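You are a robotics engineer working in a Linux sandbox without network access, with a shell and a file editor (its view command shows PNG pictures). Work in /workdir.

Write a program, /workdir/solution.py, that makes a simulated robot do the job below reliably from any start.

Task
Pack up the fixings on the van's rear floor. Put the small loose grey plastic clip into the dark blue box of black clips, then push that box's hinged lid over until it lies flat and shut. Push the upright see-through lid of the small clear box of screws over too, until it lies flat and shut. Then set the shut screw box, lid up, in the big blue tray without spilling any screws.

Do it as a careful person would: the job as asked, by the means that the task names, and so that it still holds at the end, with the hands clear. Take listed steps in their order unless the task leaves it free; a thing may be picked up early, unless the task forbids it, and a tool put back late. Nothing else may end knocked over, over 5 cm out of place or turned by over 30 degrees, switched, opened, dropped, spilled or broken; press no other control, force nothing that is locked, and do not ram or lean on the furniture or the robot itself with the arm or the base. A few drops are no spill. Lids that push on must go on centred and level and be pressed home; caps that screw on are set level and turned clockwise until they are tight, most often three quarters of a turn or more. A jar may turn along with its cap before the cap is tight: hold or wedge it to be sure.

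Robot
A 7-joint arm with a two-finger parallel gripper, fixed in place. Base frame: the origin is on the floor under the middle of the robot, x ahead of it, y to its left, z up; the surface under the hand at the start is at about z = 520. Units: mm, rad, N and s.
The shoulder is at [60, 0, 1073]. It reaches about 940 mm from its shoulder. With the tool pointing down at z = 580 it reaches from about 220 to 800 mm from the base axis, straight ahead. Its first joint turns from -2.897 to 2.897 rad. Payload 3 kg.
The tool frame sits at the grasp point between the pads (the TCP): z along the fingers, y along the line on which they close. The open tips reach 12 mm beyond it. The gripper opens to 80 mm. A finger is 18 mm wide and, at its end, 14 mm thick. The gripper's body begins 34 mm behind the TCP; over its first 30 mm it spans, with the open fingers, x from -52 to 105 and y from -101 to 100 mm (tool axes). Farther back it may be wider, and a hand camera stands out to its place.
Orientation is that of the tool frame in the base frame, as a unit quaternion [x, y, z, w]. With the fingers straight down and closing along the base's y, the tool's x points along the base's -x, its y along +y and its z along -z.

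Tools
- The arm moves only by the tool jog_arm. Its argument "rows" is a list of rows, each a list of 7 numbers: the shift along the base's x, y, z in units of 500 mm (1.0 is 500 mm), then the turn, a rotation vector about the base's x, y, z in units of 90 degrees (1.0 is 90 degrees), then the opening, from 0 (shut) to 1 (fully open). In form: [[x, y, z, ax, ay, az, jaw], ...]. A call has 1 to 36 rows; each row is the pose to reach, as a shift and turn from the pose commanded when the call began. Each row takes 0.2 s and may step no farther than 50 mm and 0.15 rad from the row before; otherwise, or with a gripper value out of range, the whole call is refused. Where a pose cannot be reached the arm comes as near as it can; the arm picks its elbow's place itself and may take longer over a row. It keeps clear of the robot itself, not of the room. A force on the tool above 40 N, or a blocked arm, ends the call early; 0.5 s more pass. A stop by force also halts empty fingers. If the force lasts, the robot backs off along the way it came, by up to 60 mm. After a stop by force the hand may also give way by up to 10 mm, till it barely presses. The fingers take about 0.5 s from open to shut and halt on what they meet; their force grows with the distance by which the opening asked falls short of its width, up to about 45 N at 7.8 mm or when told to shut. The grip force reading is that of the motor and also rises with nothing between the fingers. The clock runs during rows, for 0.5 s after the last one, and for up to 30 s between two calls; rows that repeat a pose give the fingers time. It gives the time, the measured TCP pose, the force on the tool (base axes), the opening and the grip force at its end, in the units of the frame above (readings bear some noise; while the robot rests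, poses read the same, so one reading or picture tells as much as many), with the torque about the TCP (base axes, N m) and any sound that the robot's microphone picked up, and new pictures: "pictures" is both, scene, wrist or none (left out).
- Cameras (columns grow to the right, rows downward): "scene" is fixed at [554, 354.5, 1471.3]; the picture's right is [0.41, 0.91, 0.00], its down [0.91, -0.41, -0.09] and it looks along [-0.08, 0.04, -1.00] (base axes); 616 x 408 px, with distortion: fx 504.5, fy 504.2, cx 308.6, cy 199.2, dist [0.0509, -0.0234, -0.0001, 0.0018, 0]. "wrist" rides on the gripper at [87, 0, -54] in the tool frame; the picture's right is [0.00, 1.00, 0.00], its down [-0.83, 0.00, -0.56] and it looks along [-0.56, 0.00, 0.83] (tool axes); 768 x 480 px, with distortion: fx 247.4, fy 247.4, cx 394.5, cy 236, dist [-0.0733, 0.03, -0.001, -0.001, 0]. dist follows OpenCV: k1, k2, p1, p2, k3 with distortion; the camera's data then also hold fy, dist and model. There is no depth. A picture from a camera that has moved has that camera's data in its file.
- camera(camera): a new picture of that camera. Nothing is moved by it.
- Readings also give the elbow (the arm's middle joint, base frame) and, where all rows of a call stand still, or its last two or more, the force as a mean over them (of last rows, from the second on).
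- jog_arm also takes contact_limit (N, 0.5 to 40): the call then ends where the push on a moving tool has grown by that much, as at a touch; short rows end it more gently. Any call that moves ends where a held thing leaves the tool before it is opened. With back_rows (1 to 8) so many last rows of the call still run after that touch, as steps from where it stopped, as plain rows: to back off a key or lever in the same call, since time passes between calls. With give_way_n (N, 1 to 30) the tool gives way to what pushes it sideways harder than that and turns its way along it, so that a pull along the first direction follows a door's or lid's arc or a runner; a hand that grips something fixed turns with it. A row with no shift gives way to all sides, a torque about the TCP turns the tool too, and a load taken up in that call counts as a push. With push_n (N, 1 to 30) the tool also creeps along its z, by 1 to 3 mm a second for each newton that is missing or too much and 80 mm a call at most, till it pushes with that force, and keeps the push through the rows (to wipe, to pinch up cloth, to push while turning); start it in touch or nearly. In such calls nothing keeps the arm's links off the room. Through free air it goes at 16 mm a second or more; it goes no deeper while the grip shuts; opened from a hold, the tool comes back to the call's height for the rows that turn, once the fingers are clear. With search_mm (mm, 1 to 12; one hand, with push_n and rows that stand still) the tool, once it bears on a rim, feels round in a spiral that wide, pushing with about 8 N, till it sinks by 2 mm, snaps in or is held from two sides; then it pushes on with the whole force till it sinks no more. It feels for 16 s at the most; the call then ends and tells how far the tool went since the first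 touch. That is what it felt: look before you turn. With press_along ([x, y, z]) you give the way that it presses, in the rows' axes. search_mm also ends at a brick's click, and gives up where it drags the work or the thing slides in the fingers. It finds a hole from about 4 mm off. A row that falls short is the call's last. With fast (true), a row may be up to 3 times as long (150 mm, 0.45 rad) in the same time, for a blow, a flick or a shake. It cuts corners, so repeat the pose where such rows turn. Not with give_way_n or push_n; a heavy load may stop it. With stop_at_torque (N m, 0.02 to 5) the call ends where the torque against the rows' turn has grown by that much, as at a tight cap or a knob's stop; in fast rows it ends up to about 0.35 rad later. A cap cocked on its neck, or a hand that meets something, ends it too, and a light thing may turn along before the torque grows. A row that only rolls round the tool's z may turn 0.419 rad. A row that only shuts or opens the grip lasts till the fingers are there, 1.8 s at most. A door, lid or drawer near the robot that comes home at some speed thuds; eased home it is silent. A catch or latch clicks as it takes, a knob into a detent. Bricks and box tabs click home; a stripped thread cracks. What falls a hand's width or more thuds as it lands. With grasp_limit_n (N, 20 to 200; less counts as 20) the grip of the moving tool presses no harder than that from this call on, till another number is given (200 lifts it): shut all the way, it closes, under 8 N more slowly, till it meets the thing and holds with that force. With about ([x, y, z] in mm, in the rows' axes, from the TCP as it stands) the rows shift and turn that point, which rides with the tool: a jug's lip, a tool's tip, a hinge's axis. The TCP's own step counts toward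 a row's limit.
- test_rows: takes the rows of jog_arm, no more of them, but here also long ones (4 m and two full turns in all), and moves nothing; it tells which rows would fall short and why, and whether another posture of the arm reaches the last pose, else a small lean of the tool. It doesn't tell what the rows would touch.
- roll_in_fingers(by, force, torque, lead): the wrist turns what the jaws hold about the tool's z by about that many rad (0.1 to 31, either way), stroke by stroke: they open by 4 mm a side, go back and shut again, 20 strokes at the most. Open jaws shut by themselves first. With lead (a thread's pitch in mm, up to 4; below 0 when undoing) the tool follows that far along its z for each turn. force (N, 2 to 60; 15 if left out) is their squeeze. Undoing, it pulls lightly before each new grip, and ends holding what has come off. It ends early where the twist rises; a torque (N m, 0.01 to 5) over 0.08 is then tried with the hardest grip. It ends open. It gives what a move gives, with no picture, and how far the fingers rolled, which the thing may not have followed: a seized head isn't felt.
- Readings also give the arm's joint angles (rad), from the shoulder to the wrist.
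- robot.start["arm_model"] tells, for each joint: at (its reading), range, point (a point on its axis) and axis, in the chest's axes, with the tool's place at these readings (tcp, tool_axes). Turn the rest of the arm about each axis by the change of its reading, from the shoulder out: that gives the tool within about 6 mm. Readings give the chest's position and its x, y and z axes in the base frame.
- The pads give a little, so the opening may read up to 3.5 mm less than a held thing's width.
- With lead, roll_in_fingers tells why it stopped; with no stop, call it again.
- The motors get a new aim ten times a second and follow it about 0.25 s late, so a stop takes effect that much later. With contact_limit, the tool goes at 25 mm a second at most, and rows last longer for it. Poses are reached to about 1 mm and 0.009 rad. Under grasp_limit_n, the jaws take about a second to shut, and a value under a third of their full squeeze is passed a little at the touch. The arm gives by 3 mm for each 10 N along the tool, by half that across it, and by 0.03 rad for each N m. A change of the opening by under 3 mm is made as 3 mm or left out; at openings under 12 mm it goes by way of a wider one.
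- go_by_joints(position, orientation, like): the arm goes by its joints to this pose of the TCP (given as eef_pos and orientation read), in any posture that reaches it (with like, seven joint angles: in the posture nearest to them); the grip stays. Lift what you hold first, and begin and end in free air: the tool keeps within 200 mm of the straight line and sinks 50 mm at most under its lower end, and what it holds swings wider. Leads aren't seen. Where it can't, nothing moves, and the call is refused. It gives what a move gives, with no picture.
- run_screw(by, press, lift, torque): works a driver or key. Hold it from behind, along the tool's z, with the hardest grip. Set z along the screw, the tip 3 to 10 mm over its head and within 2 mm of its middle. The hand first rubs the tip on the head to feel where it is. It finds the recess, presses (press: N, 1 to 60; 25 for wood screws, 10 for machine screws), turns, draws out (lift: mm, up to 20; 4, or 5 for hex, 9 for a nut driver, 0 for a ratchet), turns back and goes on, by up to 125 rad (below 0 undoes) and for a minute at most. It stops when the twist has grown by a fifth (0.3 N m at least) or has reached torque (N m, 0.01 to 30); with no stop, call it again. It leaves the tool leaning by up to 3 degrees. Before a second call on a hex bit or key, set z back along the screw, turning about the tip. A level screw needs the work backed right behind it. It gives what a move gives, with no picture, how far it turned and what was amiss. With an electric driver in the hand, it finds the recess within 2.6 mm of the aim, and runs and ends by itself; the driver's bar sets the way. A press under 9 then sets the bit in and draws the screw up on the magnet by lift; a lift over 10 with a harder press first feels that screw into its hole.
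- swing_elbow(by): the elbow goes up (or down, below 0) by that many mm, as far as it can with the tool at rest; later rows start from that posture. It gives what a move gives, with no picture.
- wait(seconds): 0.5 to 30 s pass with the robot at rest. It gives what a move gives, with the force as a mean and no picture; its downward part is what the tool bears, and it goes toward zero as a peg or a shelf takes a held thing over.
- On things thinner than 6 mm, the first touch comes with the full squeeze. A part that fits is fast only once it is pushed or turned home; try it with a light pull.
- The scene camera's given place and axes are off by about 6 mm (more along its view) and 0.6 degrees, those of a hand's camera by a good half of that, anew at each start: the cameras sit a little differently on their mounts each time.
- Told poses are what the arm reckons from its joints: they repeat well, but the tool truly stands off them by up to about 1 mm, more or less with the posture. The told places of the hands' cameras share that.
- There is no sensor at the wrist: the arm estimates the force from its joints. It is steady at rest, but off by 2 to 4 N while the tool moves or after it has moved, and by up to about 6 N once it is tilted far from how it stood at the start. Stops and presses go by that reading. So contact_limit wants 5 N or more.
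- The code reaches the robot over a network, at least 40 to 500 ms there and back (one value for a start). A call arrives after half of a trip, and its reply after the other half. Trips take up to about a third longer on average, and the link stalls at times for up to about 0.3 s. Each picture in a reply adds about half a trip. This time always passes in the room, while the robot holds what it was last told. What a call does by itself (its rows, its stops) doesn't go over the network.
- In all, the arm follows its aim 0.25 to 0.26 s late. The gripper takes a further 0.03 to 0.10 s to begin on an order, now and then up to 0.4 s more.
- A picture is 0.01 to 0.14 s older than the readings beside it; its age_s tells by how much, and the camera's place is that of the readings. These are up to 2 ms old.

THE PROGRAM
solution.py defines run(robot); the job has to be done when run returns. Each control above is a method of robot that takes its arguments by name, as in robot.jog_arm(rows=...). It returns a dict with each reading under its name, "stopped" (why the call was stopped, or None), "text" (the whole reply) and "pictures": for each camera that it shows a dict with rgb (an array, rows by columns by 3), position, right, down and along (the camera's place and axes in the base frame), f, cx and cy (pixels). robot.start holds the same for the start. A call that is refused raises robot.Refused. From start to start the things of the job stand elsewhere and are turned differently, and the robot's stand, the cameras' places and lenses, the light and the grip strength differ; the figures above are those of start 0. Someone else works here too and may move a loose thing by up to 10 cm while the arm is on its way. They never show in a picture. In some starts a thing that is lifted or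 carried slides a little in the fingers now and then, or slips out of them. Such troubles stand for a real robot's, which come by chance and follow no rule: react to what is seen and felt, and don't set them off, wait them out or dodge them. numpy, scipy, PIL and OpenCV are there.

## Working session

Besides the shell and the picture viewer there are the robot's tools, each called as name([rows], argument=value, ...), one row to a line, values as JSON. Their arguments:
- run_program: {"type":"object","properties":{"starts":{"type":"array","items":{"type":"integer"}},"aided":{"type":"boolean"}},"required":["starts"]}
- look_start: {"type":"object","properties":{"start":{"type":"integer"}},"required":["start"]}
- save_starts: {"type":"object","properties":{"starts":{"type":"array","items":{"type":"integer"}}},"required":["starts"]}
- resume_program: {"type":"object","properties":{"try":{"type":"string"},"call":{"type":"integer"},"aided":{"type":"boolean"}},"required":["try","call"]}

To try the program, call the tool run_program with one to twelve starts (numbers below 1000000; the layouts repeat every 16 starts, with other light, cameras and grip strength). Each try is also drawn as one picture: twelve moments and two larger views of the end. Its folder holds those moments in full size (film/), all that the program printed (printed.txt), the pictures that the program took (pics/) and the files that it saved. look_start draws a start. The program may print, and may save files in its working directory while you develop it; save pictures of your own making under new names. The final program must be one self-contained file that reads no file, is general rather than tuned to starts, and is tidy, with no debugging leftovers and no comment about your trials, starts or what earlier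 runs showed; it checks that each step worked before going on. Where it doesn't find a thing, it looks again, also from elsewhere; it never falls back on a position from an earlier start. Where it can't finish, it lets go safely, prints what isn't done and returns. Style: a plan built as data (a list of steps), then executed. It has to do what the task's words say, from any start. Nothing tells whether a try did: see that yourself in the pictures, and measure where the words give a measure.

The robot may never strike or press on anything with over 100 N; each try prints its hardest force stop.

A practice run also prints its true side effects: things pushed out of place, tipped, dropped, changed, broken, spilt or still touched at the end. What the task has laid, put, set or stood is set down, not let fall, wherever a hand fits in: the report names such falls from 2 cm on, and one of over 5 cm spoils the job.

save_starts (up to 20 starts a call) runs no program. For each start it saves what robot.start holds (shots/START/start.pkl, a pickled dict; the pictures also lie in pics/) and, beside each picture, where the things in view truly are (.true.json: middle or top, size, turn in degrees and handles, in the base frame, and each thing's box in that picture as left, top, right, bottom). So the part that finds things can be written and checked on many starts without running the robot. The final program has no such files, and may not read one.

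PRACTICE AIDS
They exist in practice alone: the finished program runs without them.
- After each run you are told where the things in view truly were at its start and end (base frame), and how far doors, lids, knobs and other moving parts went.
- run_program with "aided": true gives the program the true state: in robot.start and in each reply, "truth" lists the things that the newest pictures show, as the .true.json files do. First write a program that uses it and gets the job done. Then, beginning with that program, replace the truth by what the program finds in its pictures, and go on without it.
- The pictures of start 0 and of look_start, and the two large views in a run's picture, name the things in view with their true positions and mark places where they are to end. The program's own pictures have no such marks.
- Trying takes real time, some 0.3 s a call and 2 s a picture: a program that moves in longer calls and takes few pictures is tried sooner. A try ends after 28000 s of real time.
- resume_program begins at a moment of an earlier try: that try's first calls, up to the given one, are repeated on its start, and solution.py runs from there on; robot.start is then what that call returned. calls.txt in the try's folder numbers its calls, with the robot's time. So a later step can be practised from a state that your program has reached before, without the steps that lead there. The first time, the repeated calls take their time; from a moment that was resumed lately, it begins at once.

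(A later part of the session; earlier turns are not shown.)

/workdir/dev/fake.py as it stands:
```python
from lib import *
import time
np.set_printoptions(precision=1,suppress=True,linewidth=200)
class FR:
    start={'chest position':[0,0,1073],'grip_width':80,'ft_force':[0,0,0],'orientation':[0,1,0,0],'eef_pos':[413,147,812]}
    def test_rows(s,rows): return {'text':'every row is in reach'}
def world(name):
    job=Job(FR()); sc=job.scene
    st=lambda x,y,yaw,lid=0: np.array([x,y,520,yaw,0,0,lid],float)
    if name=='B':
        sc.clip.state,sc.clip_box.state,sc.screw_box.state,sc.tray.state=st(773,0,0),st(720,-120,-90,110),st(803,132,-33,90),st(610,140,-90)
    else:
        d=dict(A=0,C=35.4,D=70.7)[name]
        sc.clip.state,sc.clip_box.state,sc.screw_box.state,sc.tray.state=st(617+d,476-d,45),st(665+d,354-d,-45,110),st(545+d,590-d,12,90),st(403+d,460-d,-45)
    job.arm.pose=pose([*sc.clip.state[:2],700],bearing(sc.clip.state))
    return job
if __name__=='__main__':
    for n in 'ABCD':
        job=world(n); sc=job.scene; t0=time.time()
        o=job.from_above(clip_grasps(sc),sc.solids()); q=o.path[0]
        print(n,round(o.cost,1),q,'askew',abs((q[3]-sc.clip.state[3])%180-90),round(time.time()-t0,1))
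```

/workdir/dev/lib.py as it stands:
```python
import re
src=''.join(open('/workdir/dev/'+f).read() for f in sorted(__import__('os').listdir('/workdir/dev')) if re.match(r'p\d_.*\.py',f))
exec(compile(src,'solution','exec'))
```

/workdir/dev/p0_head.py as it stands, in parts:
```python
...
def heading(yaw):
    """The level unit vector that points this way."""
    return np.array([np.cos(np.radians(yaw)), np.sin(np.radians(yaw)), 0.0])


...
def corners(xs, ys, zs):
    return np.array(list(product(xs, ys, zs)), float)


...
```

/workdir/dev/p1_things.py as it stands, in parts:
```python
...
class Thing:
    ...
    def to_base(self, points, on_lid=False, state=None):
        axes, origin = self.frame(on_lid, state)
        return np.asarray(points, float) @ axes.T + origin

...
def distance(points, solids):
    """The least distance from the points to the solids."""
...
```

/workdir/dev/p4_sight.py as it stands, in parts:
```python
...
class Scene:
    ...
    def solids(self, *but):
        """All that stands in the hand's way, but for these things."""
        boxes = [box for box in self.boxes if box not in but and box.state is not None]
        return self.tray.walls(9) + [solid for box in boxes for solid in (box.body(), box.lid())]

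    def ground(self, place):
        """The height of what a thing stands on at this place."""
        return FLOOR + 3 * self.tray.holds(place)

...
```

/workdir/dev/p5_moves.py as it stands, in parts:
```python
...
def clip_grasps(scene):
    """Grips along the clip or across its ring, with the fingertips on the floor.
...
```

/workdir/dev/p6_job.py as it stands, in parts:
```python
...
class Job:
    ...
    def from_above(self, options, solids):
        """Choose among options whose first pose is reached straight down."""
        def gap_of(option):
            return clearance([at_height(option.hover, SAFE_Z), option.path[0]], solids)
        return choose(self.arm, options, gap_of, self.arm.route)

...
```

View /workdir/runs/013_start27/film.png

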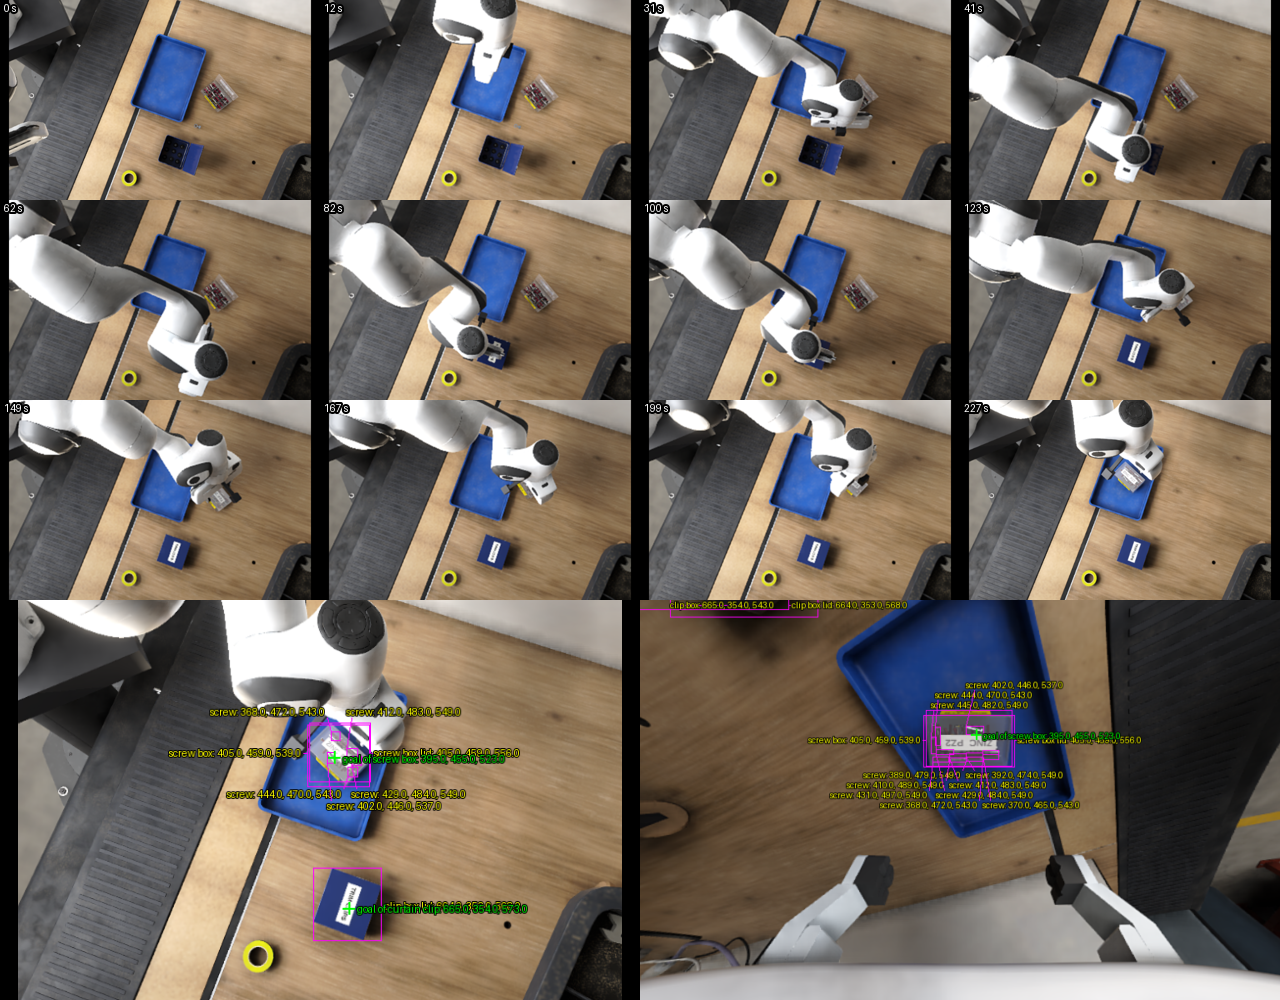

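```bash
cd /workdir/dev; cat > t_map.py <<'E'
from fake import *
import sys
from multiprocessing import Pool
def one(a):
    n,dx,dy=a
    job=world(n); sc=job.scene; cb=sc.clip_box
    p=sc.clip.state[:3]+dx*heading(cb.state[3])+dy*heading(cb.state[3]+90)
    rng=np.random.default_rng(abs(dx*1000+dy)); sc.clip.state[:3]=p; sc.clip.state[3]+=rng.uniform(0,360)
    pts=sc.clip.to_base(corners((-12,0,12),(-6,6),(3,)))
    if distance(pts,sc.solids())<0.5: return '#'
    sc.clip.state[2]=sc.ground(p)
    o=job.from_above(clip_grasps(sc),sc.solids())
    return 'X' if o is None else '.' if o.cost<5 else 'o' if o.cost<9 else 'O'
if __name__=='__main__':
    xs=range(-100,101,14); ys=range(100,-141,-20)
    with Pool(2) as P:
        R={n:np.array(P.map(one,[(n,x,y) for y in ys for x in xs])).reshape(len(ys),-1) for n in 'ABD'}
    for i,y in enumerate(ys): print(f'{y:5d}','   '.join(' '.join(R[n][i]) for n in R))
E
time OMP_NUM_THREADS=1 python t_map.py
```

```text
  100 X X X X X X X X X X X X X X X   X X X X X X X X X X X X X X X   X X X X X X X X X X X X X X X
   80 # X X X X X X X X X X X X X X   # X X X X X X X X X X X X X X   # X X X X X X X X X X X X X X
   60 # # # X X X X X X X X X X X X   # # # X X O X X X X X X X X X   # # # X X X X X X X X X X X X
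   40 # # # X X X O O X X X X X X X   # # # O o . . . o X X X X X X   # # # X X X X X X X X X X X X
   20 # # o O . o . o O X X X X X X   # # . . . . . . o o X O X X X   # # X X o O . O X X X X X X X
    0 # . . . . . . . . o O X # # #   # . . . . . . . . . O X # # #   # . . . . . . . . O X X # # #
  -20 o . . . . . o o . . . X # # #   o . . . . . o o . . . X # # #   o . . . . . o o . . o X # # #
  -40 o . . . o . o o . . . O # # #   o . . . o . o o . . . X # # #   o . . . o . o o . . . O # # #
  -60 # # # # # # # # # . . O # # #   # # # # # # # # # . . O # # #   # # # # # # # # # . . O # # #
  -80 # # . # # . # # # . . . # # #   # # # # # . # # # . . . # # #   # # . # # . # # # . . . # # #
 -100 . . . . . o o # # # . . # # #   . . . . . o o # # # . . # # #   . . . . . o o # # # . . # # #
 -120 . . . . . . . # # # . . . . .   . . . . . . . # # # . . . . .   . . . . . . . # # # . . . . .
 -140 . . . . . . . # # # . . . . .   . . . . . . . # # # . . . . .   . . . . . . . # # # . . . . .
real	2m4.047s
user	3m57.661s
sys	0m0.139s
```

```bash
cd /workdir/dev; wc -l p*.py; cat build.sh; cat p0_head.py p1_things.py
```

```text
   67 p0_head.py
  102 p1_things.py
  268 p2_vision.py
  170 p3_hand.py
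  164 p4_sight.py
  119 p5_moves.py
  235 p6_job.py
 1125 total
#!/bin/bash
cd /workdir/dev
if [ "$1" = final ]; then cat p[0-9]_*.py > ../solution.py; else cat p[0-9]_*.py dbg.py $2 > ../solution.py; fi
python -m pyflakes ../solution.py 2>/dev/null || python -m py_compile ../solution.py
"""Pack up the fixings on the van's floor.

The things are found by fitting their known shapes to pictures of the wrist camera. Each
move near them is chosen among many candidates by the arm's reach and the hand's clearance.
Units are mm, degrees and N, in the base frame unless said otherwise.
"""
import copy
import heapq
from collections import namedtuple
from itertools import product

import cv2
import numpy as np
from scipy.ndimage import map_coordinates
from scipy.optimize import least_squares
from scipy.spatial.transform import Rotation

FLOOR = 520.0
UP = np.array([0.0, 0.0, 1.0])


class Setback(Exception):
    """A step did not go as planned."""


def heading(yaw):
    """The level unit vector that points this way."""
    return np.array([np.cos(np.radians(yaw)), np.sin(np.radians(yaw)), 0.0])


def bearing(way):
    return np.degrees(np.arctan2(way[1], way[0]))


def wrap(angle):
    return (angle + 180.0) % 360.0 - 180.0


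def turned(yaw, lean=(0.0, 0.0)):
    """The turn by yaw about the vertical, followed by a swing of 'down' toward lean."""
    angle = np.radians(np.hypot(*lean))
    x, y = np.array([lean[1], -lean[0]]) / max(np.hypot(*lean), 1e-9)
    cross = np.array([[0, 0, y], [0, 0, -x], [-y, x, 0]])
    swing = np.eye(3) + np.sin(angle) * cross + (1 - np.cos(angle)) * cross @ cross
    c, s = np.cos(np.radians(yaw)), np.sin(np.radians(yaw))
    return swing @ [[c, -s, 0], [s, c, 0], [0, 0, 1]]


def yaw_and_lean(axes):
    """The inverse of turned."""
    down = -axes[:, 2]
    size = np.hypot(*down[:2])
    lean = down[:2] / max(size, 1e-9) * np.degrees(np.arctan2(size, -down[2]))
    return bearing(turned(0, lean).T @ axes[:, 0]), lean


def corners(xs, ys, zs):
    return np.array(list(product(xs, ys, zs)), float)


def rounded(length, width, radius, z):
    """Points round a level rectangle with rounded corners."""
    return np.array([heading(a) * radius + [sx * (length / 2 - radius), sy * (width / 2 - radius), z]
                     for sx, sy, first in ((1, 1, 0), (-1, 1, 90), (-1, -1, 180), (1, -1, 270))
                     for a in range(first, first + 91, 30)])


# ---------------------------------------------------------------- the things

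# A convex piece with a visible outline. A label shows only to the sides named in faces.
Part = namedtuple('Part', 'points colour on_lid faces', defaults=(False, ()))
# A block that the hand must keep off.
Solid = namedtuple('Solid', 'centre axes half')
YAW, LID = 3, 6


class Thing:
    """A thing of known shape. A box's own x runs along its hinge, its y toward the hinge.

    state: x, y, z of the middle of its foot, yaw, lean (2) and the lid's angle.
    """

    def __init__(self, name, size, parts=(), hinge=None, lid_length=0.0, lid_angles=(0,)):
        self.name, self.size, self.parts = name, np.array(size, float), parts
        self.hinge, self.lid_length, self.lid_angles = hinge, lid_length, lid_angles
        self.state = None

    def frame(self, on_lid=False, state=None):
        """Axes and origin of the body, or of the lid, which lies along -y from its hinge."""
        state = self.state if state is None else state
        axes, origin = turned(state[YAW], state[4:6]), state[:3]
        if not on_lid:
            return axes, origin
        c, s = np.cos(np.radians(state[LID])), np.sin(np.radians(state[LID]))
        return axes @ [[1, 0, 0], [0, c, s], [0, -s, c]], origin + axes @ self.hinge

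    def to_base(self, points, on_lid=False, state=None):
        axes, origin = self.frame(on_lid, state)
        return np.asarray(points, float) @ axes.T + origin

    def holds(self, points, margin=0.0):
        """Whether all the points lie over the thing's foot, margin within its edge."""
        axes, origin = self.frame()
        return bool((np.abs((points - origin) @ axes[:, :2]) < self.size[:2] / 2 - margin).all())

    def body(self):
        return Solid(self.to_base(UP * self.size[2] / 2), self.frame()[0], self.size / 2)

    def lid(self):
        return Solid(self.to_base([0, -self.lid_length / 2, 0.7], on_lid=True), self.frame(on_lid=True)[0],
                     np.array([self.size[0] / 2, self.lid_length / 2, 1.5]))

    def walls(self, thickness):
        x, y, z = self.size / 2
        t = thickness / 2
        blocks = [((s * (x - t), 0, z), (t, y, z)) for s in (-1, 1)]
        blocks += [((0, s * (y - t), z), (x, t, z)) for s in (-1, 1)]
        return [Solid(self.to_base(centre), self.frame()[0], np.array(half)) for centre, half in blocks]

    def moved_from(self, state):
        """How far the body's corners stand from where they would in that state."""
        points = corners(*(np.outer(self.size, (-0.5, 0.5))))
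        return np.linalg.norm(self.to_base(points) - self.to_base(points, state=state), axis=1).max()


def solid_corners(solid):
    return corners(*np.outer(solid.half, (-1, 1))) @ solid.axes.T + solid.centre


def distance(points, solids):
    """The least distance from the points to the solids."""
    least = np.inf
    for solid in solids:
        own = solid.axes.T @ points.T - (solid.centre @ solid.axes)[:, None]
        least = min(least, (np.maximum(np.abs(own) - solid.half[:, None], 0) ** 2).sum(axis=0).min())
    return np.sqrt(least)


def make_tray():
    shell = np.vstack([rounded(306, 206, 12, 30), rounded(306, 206, 12, 28), rounded(298, 198, 10, 0.5)])
    return Thing('tray', (306, 206, 30), [Part(shell, 'blue')])


def make_clip_box():
    shell = np.vstack([rounded(99.5, 91, 7, 45.5), rounded(98, 87, 7, 1)])
    lid = corners((-49.5, 49.5), (-94.7, 0), (0, 1.5))
    return Thing('clip box', (100, 91, 46), [Part(shell, 'blue'), Part(lid, 'blue', on_lid=True)],
                 hinge=np.array([0, 45.7, 47.2]), lid_length=94.5, lid_angles=(110, 75, 40, 0))


def make_screw_box():
    front_label = Part(corners((-27.2, 35), (-33.5,), (4, 28.5)), 'yellow', faces=[(0, -1, 0)])
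    lid_label = Part(corners((-35, 35), (-45, -24.8), (1.5,)), 'white', on_lid=True, faces=[UP, -UP])
    return Thing('screw box', (104, 66, 30), [front_label, lid_label],
                 hinge=np.array([0, 34.3, 31.0]), lid_length=68.0, lid_angles=(135, 90, 45, 0))


def make_clip():
    """Its own x runs from its ring to its block."""
    return Thing('clip', (26, 14, 6))


def clip_covers(x, y):
    ring = np.abs(np.hypot(x + 6, y) - 5.2) < 1.8
    neck = (np.abs(x - 3) < 3) & (np.abs(y) < 2)
    block = (np.abs(x - 9) < 4) & (np.abs(y) < 6)
    return ring | neck | block
```

```bash
cd /workdir/dev; cat p2_vision.py
```

```text
# ---------------------------------------------------------------- pictures

WOOD = np.array([1.36, 1.0, 0.66])


def square(size):
    return np.ones((size, size), np.uint8)


class View:
    """A picture with its camera. mount: shift and turn by which the camera sits off its told place."""

    def __init__(self, picture, mount=np.zeros(6), opening=None):
        self.camera = picture
        self.set_mount(mount)
        self.rgb = cv2.GaussianBlur(picture['rgb'].astype(np.float32), (0, 0), 0.7)
        self.usable = np.ones(self.rgb.shape[:2], bool)
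        if opening is not None:
            self.hide_hand(opening)
        self.light = self.balance_on_wood()
        r, g, b = np.moveaxis(self.rgb, 2, 0)
        self.warmth = (r - b) / (r + b + 6)
        self.contrast = {'blue': b - r, 'yellow': g - b, 'white': self.rgb.min(axis=2)}
        self.masks = {'blue': (self.warmth < -0.15) & (b > 1.2 * g),
                      'yellow': (g - b > 0.45 * (g + b)) & (g > 0.68 * r) & (r > 0.9 * g) & (g > 0.5 * self.light),
                      'white': (np.abs(self.warmth - 0.04) < 0.13) & (b > min(1.1 * self.light, 170))}

    def set_mount(self, mount):
        told = np.column_stack([self.camera['right'], self.camera['down'], self.camera['along']])
        self.mount = mount
        self.axes = told @ Rotation.from_rotvec(mount[3:], degrees=True).as_matrix()
        self.place = self.camera['position'] + told @ mount[:3]

    def hide_hand(self, opening):
        hand = np.zeros(self.usable.shape, np.uint8)
        for low, high in finger_blocks(opening):
            pixels = self.pixels((corners(*zip(low, high)) - CAMERA_PLACE) @ CAMERA_AXES)
            cv2.fillConvexPoly(hand, cv2.convexHull(pixels.astype(np.int32)), 1)
        hand[int(0.86 * len(hand)):] = 1
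        self.usable = cv2.dilate(hand, square(21)) == 0

    def balance_on_wood(self):
        """Take the colour cast out of the picture; returns how bright the wooden floor is."""
        r, g, b = np.moveaxis(self.rgb, 2, 0)
        wood = self.usable & (r > 1.35 * b) & (r < 3.2 * b) & (g > 1.15 * b) & (r > 1.12 * g) & (g > 40)
        if wood.mean() < 0.03:
            return float(np.percentile(g, 70))
        light = float(np.median(g[wood]))
        gain = WOOD / np.median(self.rgb[wood] / g[wood, None], axis=0)
        self.rgb *= np.clip(gain, 0.85, 1.18).astype(np.float32)
        return light

    def without(self, solids):
        """This view, with the places where the solids show counted as unseen."""
        view = copy.copy(self)
        view.usable = self.usable & ~self.silhouette([solid_corners(solid) for solid in solids], grow=3)
        return view

    def local(self, points):
        return (points - self.place) @ self.axes

    def pixels(self, local):
        camera = self.camera
        x, y = np.moveaxis(np.clip(local[..., :2] / np.maximum(local[..., 2:], 1.0), -2.5, 2.5), -1, 0)
        k1, k2, p1, p2, k3 = camera.get('dist', np.zeros(5))
        r2 = x * x + y * y
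        bulge = 1 + r2 * (k1 + r2 * (k2 + r2 * k3))
        u = x * bulge + 2 * p1 * x * y + p2 * (r2 + 2 * x * x)
        v = y * bulge + 2 * p2 * x * y + p1 * (r2 + 2 * y * y)
        pixels = np.stack([camera['f'] * u + camera['cx'], camera.get('fy', camera['f']) * v + camera['cy']], -1)
        return np.where((local[..., 2:] > 1.0) & (r2[..., None] < 4.5), pixels, -1000.0)

    def project(self, points):
        return self.pixels(self.local(points))

    def cast(self, pixel, z):
        """Where the ray through this pixel meets the level z."""
        camera = self.camera
        lens = np.array([[camera['f'], 0, camera['cx']], [0, camera.get('fy', camera['f']), camera['cy']], [0, 0, 1]])
        flat = cv2.undistortPoints(np.array([[pixel]], float), lens, np.asarray(camera.get('dist', np.zeros(5)), float))
        ray = self.axes @ [*flat[0, 0], 1.0]
        return self.place + ray * (z - self.place[2]) / min(ray[2], -0.05)

    def sample(self, image, pixels):
        return map_coordinates(image.astype(np.float32, copy=False), [pixels[..., 1], pixels[..., 0]], order=1)

    def from_above(self, images, centre, radius):
        """The images as seen on a level square of 1 mm cells round centre, and the cells' points."""
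        steps = np.arange(-radius, radius + 1.0)
        grid = np.dstack([*np.meshgrid(steps, steps), np.zeros((len(steps),) * 2)]) + centre
        pixels = self.project(grid).astype(np.float32)
        return [cv2.remap(image.astype(np.float32), pixels, None, cv2.INTER_LINEAR) for image in images], grid

    def hull(self, points):
        """The indices of the points that lie on their outline in this view, in order."""
        local = self.local(points)
        flat = local[:, :2] / np.maximum(local[:, 2:], 1.0)
        return cv2.convexHull(flat.astype(np.float32), returnPoints=False)[:, 0]

    def silhouette(self, bodies, grow=0):
        mask = np.zeros(self.usable.shape, np.uint8)
        for points in bodies:
            ring = self.local(points[self.hull(points)])
            rim = np.linspace(ring, np.roll(ring, -1, 0), 4, endpoint=False, axis=1).reshape(-1, 3)
            rim[:, 2] = np.maximum(rim[:, 2], np.linalg.norm(rim[:, :2], axis=1) / 2.1 + 1.1)
            cv2.fillPoly(mask, [np.round(self.pixels(rim) * 8).astype(np.int32)], 1, shift=3)
        return (cv2.dilate(mask, square(2 * grow + 1)) if grow else mask) > 0

    def faces(self, thing, part, state):
        """Whether the camera is on a side from which the part shows."""
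        axes, origin = thing.frame(part.on_lid, state)
        sight = (self.place - origin) @ axes - part.points.mean(axis=0)
        return not part.faces or max(np.dot(part.faces, sight)) > 0.15 * np.linalg.norm(sight)

    def patches(self, colour):
        """The larger patches of that colour, each as a mask with its holes filled."""
        mask = (self.masks[colour] & self.usable).astype(np.uint8)
        mask = cv2.morphologyEx(cv2.morphologyEx(mask, cv2.MORPH_OPEN, square(2)), cv2.MORPH_CLOSE, square(7))
        outlines = cv2.findContours(mask, cv2.RETR_EXTERNAL, cv2.CHAIN_APPROX_SIMPLE)[0]
        return [cv2.fillPoly(np.zeros_like(mask), [outline], 1) > 0
                for outline in sorted(outlines, key=cv2.contourArea)[::-1][:8] if cv2.contourArea(outline) > 40]


def middle_of(mask):
    moments = cv2.moments(mask.view(np.uint8), binaryImage=True)
    return np.array([moments['m10'], moments['m01']]) / max(moments['m00'], 1)


Marks = namedtuple('Marks', 'view part points pixels normals tried')
Fit = namedtuple('Fit', 'state mount fitting tried')


def outline_marks(view, thing, state, part, search):
    """Where the picture shows the part's outline, within search pixels of where it is expected."""
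    placed = thing.to_base(part.points, part.on_lid, state)
    if view.local(placed)[:, 2].min() < 5 or not view.faces(thing, part, state):
        return None
    ring = part.points[view.hull(placed)]
    points, ahead = [], []
    for a, b in zip(ring, np.roll(ring, -1, 0)):
        length = np.linalg.norm(b - a)
        along = np.arange(2.5, length - 2.4, 4.0)[:, None]
        points.append(a + (b - a) * along / length)
        ahead.append(a + (b - a) * (along + 0.5) / length)
    points, ahead = np.vstack(points), np.vstack(ahead)
    pixels = view.project(thing.to_base(points, part.on_lid, state))
    way = view.project(thing.to_base(ahead, part.on_lid, state)) - pixels
    normals = way[:, ::-1] * [1, -1] / np.maximum(np.linalg.norm(way, axis=1, keepdims=True), 1e-9)

    alike = [thing.to_base(other.points, other.on_lid, state)
             for other in thing.parts if other is not part and other.colour == part.colour]
    offsets = np.arange(-search - 2, search + 2.1, 0.5)
    lines = pixels[:, None] + normals[:, None] * offsets[:, None]
    shown = view.sample(view.usable, lines).min(axis=1) > 0.99
    shown &= view.sample(view.silhouette(alike), pixels + 2 * normals) < 0.01
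    if shown.sum() < 6:
        return None
    points, pixels, normals, lines = points[shown], pixels[shown], normals[shown], lines[shown]

    profile = view.sample(view.contrast[part.colour], lines)
    drop = sum(profile[:, 4 - k:-4 - k] - profile[:, 4 + k:len(offsets) - 4 + k] for k in (1, 2, 3)) / 3
    rows, best = np.arange(len(drop)), np.clip(drop.argmax(axis=1), 1, drop.shape[1] - 2)
    before, peak, after = (drop[rows, best + k] for k in (-1, 0, 1))
    shift = offsets[best + 4] + 0.25 * (before - after) / np.minimum(before - 2 * peak + after, -1e-6)
    found = (peak >= np.maximum(before, after)) & (peak > max(7.0, 0.2 * np.percentile(peak, 80)))
    if part.colour == 'blue':
        warmth = view.sample(view.warmth, lines)
        found &= (warmth[rows, best] < 0.1) & (warmth[rows, best + 8] > warmth[rows, best] + 0.1)
    return Marks(view, part, points[found], (pixels + normals * shift[:, None])[found], normals[found], len(rows))


def fit(thing, guess, views, spread, fit_mount=False):
    """Fit the thing's outlines to the views; spread says how far each number of the guess may be off."""
    spread = np.r_[spread, np.array([4, 4, 4, 0.5, 0.5, 0.5]) * fit_mount]
    prior = np.r_[guess, views[0].mount]
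    free = spread > 0

    def unpack(scaled):
        values = prior.copy()
        values[free] += scaled * spread[free]
        for view in views if fit_mount else ():
            view.set_mount(values[7:])
        return values[:7], values[7:]

    def misfit(scaled):
        state = unpack(scaled)[0]
        return np.concatenate([((marks.view.project(thing.to_base(marks.points, marks.part.on_lid, state))
                                 - marks.pixels) * marks.normals).sum(axis=1) for marks in found])

    scaled = np.zeros(free.sum())
    for search in (16, 10, 6, 3, 3):
        state = unpack(scaled)[0]
        found = [outline_marks(view, thing, state, part, search) for view in views for part in thing.parts]
        found = [marks for marks in found if marks]
        if not found:
            return Fit(*unpack(scaled), 0, 0)
        scaled = least_squares(lambda s: np.r_[misfit(s), 0.7 * s], scaled,
                               loss='cauchy', f_scale=search / 4, max_nfev=12).x
    fitting = (np.abs(misfit(scaled)) < 1.5).sum()
    return Fit(*unpack(scaled), fitting, sum(marks.tried for marks in found))


def guesses(thing, view, yaws, lid_angles, z=FLOOR):
    """The states in which the thing covers the view's patches of its colours best, best first."""
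    colours = sorted({part.colour for part in thing.parts})

    def shape(state, colour):
        bodies = [thing.to_base(part.points, part.on_lid, state)
                  for part in thing.parts if part.colour == colour and view.faces(thing, part, state)]
        return view.silhouette(bodies) & view.usable

    def laid_on(pixel, colour, yaw, lid):
        state = np.array([0, 0, z, yaw, 0, 0, lid], float)
        middle = np.mean([thing.to_base(part.points.mean(axis=0), part.on_lid, state)
                          for part in thing.parts if part.colour == colour], axis=0)
        target = view.cast(pixel, middle[2])
        state[:2] = (target - middle)[:2]
        covered = shape(state, colour)
        if covered.any():
            state[:2] += (target - view.cast(middle_of(covered), middle[2]))[:2]
        return state

    scored = []
    for colour in colours:
        for patch in view.patches(colour):
            pixel, area = middle_of(patch), np.count_nonzero(patch)
            spot = view.cast(pixel, z + thing.size[2])
            expected = np.prod(thing.size[:2]) * (view.camera['f'] / view.local(spot)[2]) ** 2
            if np.hypot(*spot[:2]) > 1000 or not 0.02 * expected < area < 4 * expected:
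                continue
            for yaw, lid in product(yaws, lid_angles):
                state = laid_on(pixel, colour, yaw, lid)
                covered = shape(state, colour)
                score = np.count_nonzero(covered & patch) / np.count_nonzero(covered | patch)
                if score > 0.35:
                    others = [(shape(state, other), view.masks[other]) for other in colours if other != colour]
                    score += sum(np.count_nonzero(a & b) / (np.count_nonzero(a) + 10) for a, b in others)
                    scored.append((score, state))
    return [state for _, state in sorted(scored, key=lambda item: -item[0])]


def find_clip(view, centre, radius):
    """The place and yaw round centre at which the view looks most like the clip, and how much (0 to 1)."""
    (warmth, green, seen), grid = view.from_above([view.warmth, view.rgb[..., 1], view.usable], centre, radius + 20)
    seen = (seen > 0.99).astype(np.float32)
    around = cv2.blur(green * seen, (41, 41)) / np.maximum(cv2.blur(seen, (41, 41)), 1e-3)
    grey = np.clip((0.25 - np.abs(warmth - 0.02)) / 0.13, 0, 1) * np.clip((green / (around + 1) - 0.35) / 0.2, 0, 1)
    x, y = np.meshgrid(np.arange(-19.0, 20), np.arange(-19.0, 20))
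    near = np.linalg.norm(grid - centre, axis=2) <= radius

    def mean_over(shape, least):
        weights = (shape / shape.sum()).astype(np.float32)
        share = cv2.filter2D(seen, -1, weights)
        return np.where(share > least, cv2.filter2D(grey * seen, -1, weights) / np.maximum(share, least), np.nan)

    def match(yaw):
        c, s, _ = heading(yaw)
        inside = clip_covers(c * x + s * y, c * y - s * x)
        away = cv2.distanceTransform((~inside).astype(np.uint8), cv2.DIST_L2, 5)
        score = np.nan_to_num(mean_over(inside, 0.75) - mean_over((away > 1.5) & (away < 5.5), 0.4)) * near
        best = np.unravel_index(score.argmax(), score.shape)
        return score[best], yaw, grid[best]

    rough = max((match(yaw) for yaw in range(0, 360, 15)), key=lambda found: found[0])[1]
    score, yaw, place = max((match(rough + change) for change in range(-9, 10, 3)), key=lambda found: found[0])
    return place, yaw, score
```

```bash
cd /workdir/dev; cat p3_hand.py
```

```text
# ---------------------------------------------------------------- the hand and the arm

# Measures of the hand, in the tool frame.
CAMERA_PLACE = np.array([87.0, 0.0, -54.0])
CAMERA_AXES = np.array([[0, -0.826, -0.563], [1, 0, 0], [0, -0.563, 0.826]])
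TIP, PAD, FINGER = 12.3, 9.5, 14.0    # a finger's end, half its width, its thickness
BODY_BLOCKS = [((-21, -101, -70), (21, 101, -34)), ((-31, -103, -128), (31, 103, -70)),
               ((-53, -18, -90), (-29, 18, -45)), ((73, -15, -84), (106, 15, -47)),
               ((25, -10, -95), (80, 10, -68)), ((-45, -45, -200), (45, 45, -128))]
WIDE, SHUT = 80.0, 0.0
OPENING = 6
SAFE_Z = FLOOR + 175    # at this height of the TCP the hand clears the open lids
TURN_RANGE = (-100, 195)    # the wrist's range of yaw, counted from straight outward


def finger_blocks(opening):
    blocks = [((-PAD, 0, -12), (PAD, FINGER, TIP)), ((-10.5, 5, -34), (10.5, 26, -12))]
    return [(np.array(block) + [0, opening / 2, 0]) * [1, side, 1] for block in blocks for side in (-1, 1)]


def skin(low, high, spacing):
    """Points all over a block's faces."""
    points = corners(*(np.linspace(a, b, int(np.ceil(abs(b - a) / spacing)) + 1) for a, b in zip(low, high)))
    return points[(np.isclose(points, low) | np.isclose(points, high)).any(axis=1)]


BODY_SKIN = np.vstack([skin(*block, 8) for block in BODY_BLOCKS])
FINGER_SKIN = np.vstack([skin(*block, 5) for block in finger_blocks(0)[1::2]])


def pose(place, yaw, lean=(0.0, 0.0), opening=WIDE):
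    """A pose of the hand. Its fingers point down, swung toward lean; its camera looks along yaw."""
    least = bearing(place) + sum(TURN_RANGE) / 2 - 180
    return np.array([*place, least + (yaw - least) % 360, *lean[:2], opening], float)


def tool_axes(yaw, lean):
    return turned(yaw, lean[:2]) * [-1, 1, -1]


def from_tool(points, q):
    return np.asarray(points) @ tool_axes(q[YAW], q[4:6]).T + q[:3]


def to_tool(points, q):
    return (points - q[:3]) @ tool_axes(q[YAW], q[4:6])


def at_height(q, z):
    return np.r_[q[:2], z, q[3:]]


def raised(q, by):
    return at_height(q, q[2] + by)


def opened(q, opening):
    return np.r_[q[:OPENING], opening]


def along(path, step, turn):
    """Poses along the path, after its first, no more than step and turn apart."""
    poses = []
    for a, b in zip(path, path[1:]):
        count = np.ceil(max(1, np.linalg.norm((b - a)[:3]) / step, np.linalg.norm((b - a)[3:6]) / turn))
        poses += list(np.linspace(a, b, int(count) + 1)[1:])
    return poses


def clearance(path, solids, load=np.zeros((0, 3))):
    """How near the hand, with the points of its load, comes to the solids along the path."""
    gap = np.inf
    for q in sorted([path[0], *along(path, 14, 8)], key=lambda q: q[2]):
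        finger = FINGER_SKIN + [0, q[OPENING] / 2, 0]
        body = from_tool(BODY_SKIN, q)
        points = np.vstack([from_tool(np.vstack([finger, finger * [1, -1, 1], load]), q), body[body[:, 2] < SAFE_Z]])
        gap = min(gap, body[:, 2].min() - FLOOR - 15, distance(points, solids))
        if gap < 1:
            break
    return gap


class Arm:
    """The robot's arm, moved by poses in the base frame."""

    def __init__(self, robot):
        self.robot = robot
        self.shoulder = np.array(robot.start['chest position']) + [60, 0, 0]
        self.opening, self.gripping, self.clicks = WIDE, False, 0
        self.note(robot.start)

    def note(self, reading):
        self.reading = reading
        self.width, self.force = reading['grip_width'], np.array(reading['ft_force'])
        self.clicks += 'click' in str(reading.get('heard'))
        axes = Rotation.from_quat(reading['orientation']).as_matrix()
        self.pose = pose(reading['eef_pos'], *yaw_and_lean(axes * [-1, 1, -1]), self.opening)

    def reach_margin(self, q):
        """By how much the arm's links could stretch beyond this pose."""
        if not TURN_RANGE[0] <= q[YAW] - bearing(q[:3] - self.shoulder) <= TURN_RANGE[1]:
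            return -np.inf
        fingers = tool_axes(q[YAW], q[4:6])[:, 2]
        flange = q[:3] - 207 * fingers - self.shoulder
        aside = (flange @ fingers) * fingers - flange
        wrist = flange + 88 * aside / np.linalg.norm(aside)
        out, down = np.hypot(*wrist[:2]), -wrist[2]
        dip = min(0.4125, np.arctan2(down, out))
        return 392.8 - np.hypot(out - 326.6 * np.cos(dip), down - 326.6 * np.sin(dip))

    def rows(self, origin, poses):
        back = tool_axes(origin[YAW], origin[4:6]).T
        turns = Rotation.from_matrix([tool_axes(q[YAW], q[4:6]) @ back for q in poses]).as_rotvec(degrees=True)
        return [np.r_[(q - origin)[:3] / 500, turn / 90, np.clip(q[OPENING] / WIDE, 0, 1)].tolist()
                for q, turn in zip(poses, turns)]

    def can_follow(self, path):
        poses = along([self.pose, *path], 300, 45)
        return 'every row is in reach' in self.robot.test_rows(rows=self.rows(self.pose, poses))['text']

    def move(self, *path, step=40.0, **options):
        """Move through the poses of the path; returns whether it got to the end with no stop."""
        poses = [self.pose, *along([self.pose, *path], step, 7.5)]
        for first in range(0, len(poses) - 1, 22):
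            origin, *part = poses[first:first + 23]
            self.opening = part[-1][OPENING]
            self.note(self.robot.jog_arm(rows=self.rows(origin, part), **options))
            if self.reading['stopped']:
                return False
        return True

    def go(self, *path, **options):
        if not self.move(*path, **options):
            raise Setback(f"the arm was stopped ({self.reading['stopped']})")

    def creep(self, *path):
        """Move slowly, and not on against anything firm."""
        self.go(*path, step=4.0, contact_limit=12)

    def route(self, goal):
        """The way to goal over the top of everything."""
        level = max(SAFE_Z, min(self.pose[2], goal[2]))
        return [at_height(q, max(level, q[2])) for q in (self.pose, goal)] + [goal]

    def travel(self, goal):
        if np.linalg.norm((goal - self.pose)[:6]) > 2 or goal[OPENING] != self.opening:
            self.go(*self.route(goal))

    def grip(self, force):
        self.move(*[opened(self.pose, SHUT)] * 4, grasp_limit_n=force)
        self.gripping = True

    def release(self, opening):
        self.move(*[opened(self.pose, opening)] * 4)
        self.gripping = False

    def feel_down(self, expected):
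        """Sink to a touch, which is expected at this height; returns how far above that it came."""
        for _ in range(5):
            before = self.pose[2]
            if self.move(at_height(self.pose, expected - 6), step=1.0, contact_limit=5):
                break
            if self.pose[2] < expected + 1.5 or before - self.pose[2] < 1.0:
                break
        return self.pose[2] - expected

    def is_holding(self, least=3.0, most=WIDE):
        return self.gripping and least < self.width < most
```

```bash
cd /workdir/dev; cat p4_sight.py
```

```text
# ---------------------------------------------------------------- finding the things

LID_SHUT = 8.0    # a lid seen under this angle lies on its box
CLIP_MATCH = 0.6


def is_sound(found):
    return found.tried >= 24 and found.fitting >= 0.6 * found.tried


class Scene:
    """What is known of the things' places, and the looking that keeps it true."""

    def __init__(self, arm):
        self.arm, self.mount = arm, np.zeros(6)
        self.tray, self.clip = make_tray(), make_clip()
        self.clip_box, self.screw_box = self.boxes = make_clip_box(), make_screw_box()

    def solids(self, *but):
        """All that stands in the hand's way, but for these things."""
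        boxes = [box for box in self.boxes if box not in but and box.state is not None]
        return self.tray.walls(9) + [solid for box in boxes for solid in (box.body(), box.lid())]

    def ground(self, place):
        """The height of what a thing stands on at this place."""
        return FLOOR + 3 * self.tray.holds(place)

    def look(self, camera='wrist'):
        arm = self.arm
        picture = arm.robot.camera(camera=camera)['pictures'][camera]
        if camera == 'scene':
            return View(picture)
        return View(picture, self.mount, arm.width if arm.is_holding() else arm.opening)

    def look_pose(self, target, yaw, back, z):
        """The pose, drawn in to the arm's reach, in which the camera stands back from target."""
        opening = SHUT if self.arm.is_holding() else WIDE
        q = pose([*(target + (CAMERA_PLACE[0] - back) * heading(yaw))[:2], z], yaw, opening=opening)
        while -np.inf < self.arm.reach_margin(q) < 6 and np.hypot(*q[:2]) > 400:
            q[:2] *= 0.99
        return q

    def in_sight(self, target, q, but=()):
        camera = from_tool(CAMERA_PLACE, q)
        return distance(np.linspace(target + 8 * UP, camera, 60), self.solids(*but)) > 4

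    def views_of(self, target, yaw, back, but=()):
        """Views of target from one side after another: near ones first, then wider ones."""
        sides = (0, 70, -70, 140, -140)
        near = [self.look_pose(target, yaw + side, back, SAFE_Z + 5) for side in sides]
        near.sort(key=lambda q: not self.in_sight(target, q, but))
        wide = [self.look_pose(target, yaw + side, 170, SAFE_Z + 65) for side in (*sides, 180)]
        for q in near + wide:
            if self.arm.reach_margin(q) > 0 and self.arm.can_follow(self.arm.route(q)):
                self.arm.travel(q)
                yield self.look()

    def guess_tray(self):
        """The tray's rough state, from the start pose or from poses turned and drawn back from it."""
        start = self.arm.pose
        for back, turn in ((0, 0), (0, 80), (80, -70), (120, 160)):
            self.arm.travel(pose(start[:3] - back * heading(bearing(start)), start[YAW] + turn))
            for camera in ('scene', 'wrist'):
                states = guesses(self.tray, self.look(camera), range(0, 180, 10), (0,))
                if states:
                    yield states[0]

    def find_tray(self):
        """Fit the tray from two sides; as it stays put, that also tells how the camera sits."""
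        for state in self.guess_tray():
            views = []
            for side in (150, 0):
                self.arm.travel(self.look_pose(state[:3], bearing(state) + side, 87, FLOOR + 270))
                views.append(self.look())
                for guess in guesses(self.tray, views[-1], range(0, 180, 10), (0,))[:1]:
                    state = fit(self.tray, guess, views[-1:], [30, 30, 0, 8, 0, 0, 0]).state
            found = fit(self.tray, state, views, [30, 30, 0, 5, 0, 0, 0], fit_mount=True)
            if found.fitting > max(200, 0.75 * found.tried):
                self.tray.state, self.mount = found.state, found.mount
                return
        raise Setback('the tray was not found')

    def clear_view(self, thing, view):
        """The view without what could be taken for this thing."""
        if thing is self.clip_box:
            return view.without([self.tray.body()])
        if thing is self.screw_box:
            return view.without([] if self.clip_box.state is None else [self.clip_box.body(), self.clip_box.lid()])
        return view.without(self.solids())

    def fit_box(self, box, guess, view):
        guess = np.r_[guess[:2], self.ground(guess[:3]), guess[YAW], 0, 0, guess[LID]]
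        return fit(box, guess, [view], [20, 20, 0, 12, 0, 0, 20])

    def spot_box(self, box, view):
        """Find the box in the view, where it was or anywhere else; returns whether it was found."""
        view = self.clear_view(box, view)
        fits = [] if box.state is None else [self.fit_box(box, box.state, view)]
        if not fits or not is_sound(fits[0]) or fits[0].fitting < 0.72 * fits[0].tried:
            yaws = range(0, 360, 15) if box.state is None else box.state[YAW] + np.arange(-90, 91, 15)
            fits += [self.fit_box(box, guess, view) for guess in guesses(box, view, yaws, box.lid_angles)[:4]]
        fits = [found for found in fits if is_sound(found) and -10 < found.state[LID] < 160]
        if fits:
            box.state = max(fits, key=lambda found: 2 * found.fitting - found.tried).state
        return bool(fits)

    def spot_clip(self, view, centre, radius):
        """Find the clip on the floor or in the tray round centre; returns whether it was found."""
        place, yaw, score = find_clip(self.clear_view(self.clip, view), np.r_[centre[:2], FLOOR + 3], radius)
        if score < CLIP_MATCH:
            return False
        ground = self.ground(place)
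        self.clip.state = np.r_[view.cast(view.project(place), ground + 3)[:2], ground, yaw, 0, 0, 0]
        return True

    def shows_clip_in_box(self, view):
        """Whether a grey patch of the clip's size shows between the clip box's walls."""
        box = self.clip_box
        mouth = view.silhouette([box.to_base(corners((-45, 45), (-40, 40), (box.size[2],)))])
        grey = (np.abs(view.warmth) < 0.2) & (view.rgb[..., 1] > 0.2 * view.light) & mouth & view.usable
        scale = view.camera['f'] / view.local(box.to_base(15 * UP))[2]
        grey = cv2.morphologyEx(grey.astype(np.uint8), cv2.MORPH_OPEN, square(max(2, round(2.5 * scale))))
        areas = cv2.connectedComponentsWithStats(grey)[2][1:, cv2.CC_STAT_AREA] / scale ** 2
        return areas.max(initial=0) > 50

    def locate_box(self, box):
        if box.state is None:
            target, yaw = self.tray.state[:3] + 150 * heading(bearing(self.tray.state)), bearing(self.tray.state)
        else:
            target, yaw = box.state[:3], box.state[YAW] + 90
        for view in self.views_of(target, yaw, 90, but=[box]):
            if self.spot_box(box, view):
                for other in self.boxes:
                    if other is not box and other.state is not None:
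                        self.spot_box(other, view)
                return
        raise Setback(f'the {box.name} was not found')

    def locate_clip(self):
        known = self.clip.state is not None
        target = self.clip.state[:3] if known else np.mean([box.state[:3] for box in self.boxes], axis=0)
        for view in self.views_of(target, self.arm.pose[YAW], 50):
            for box in self.boxes:
                self.spot_box(box, view)
            if self.spot_clip(view, target, 130) or self.spot_clip(view, target, 280):
                return
            if self.shows_clip_in_box(view):
                self.clip.state = self.clip_box.state.copy()
                return
        raise Setback('the clip was not found')

    def locate(self, thing):
        if thing is self.clip:
            self.locate_clip()
        else:
            self.locate_box(thing)

    def spot(self, thing):
        """Look from where the hand is; returns whether the thing shows."""
        if thing is self.clip:
            return self.spot_clip(self.look(), thing.state[:3], 110)
        return self.spot_box(thing, self.look())
```

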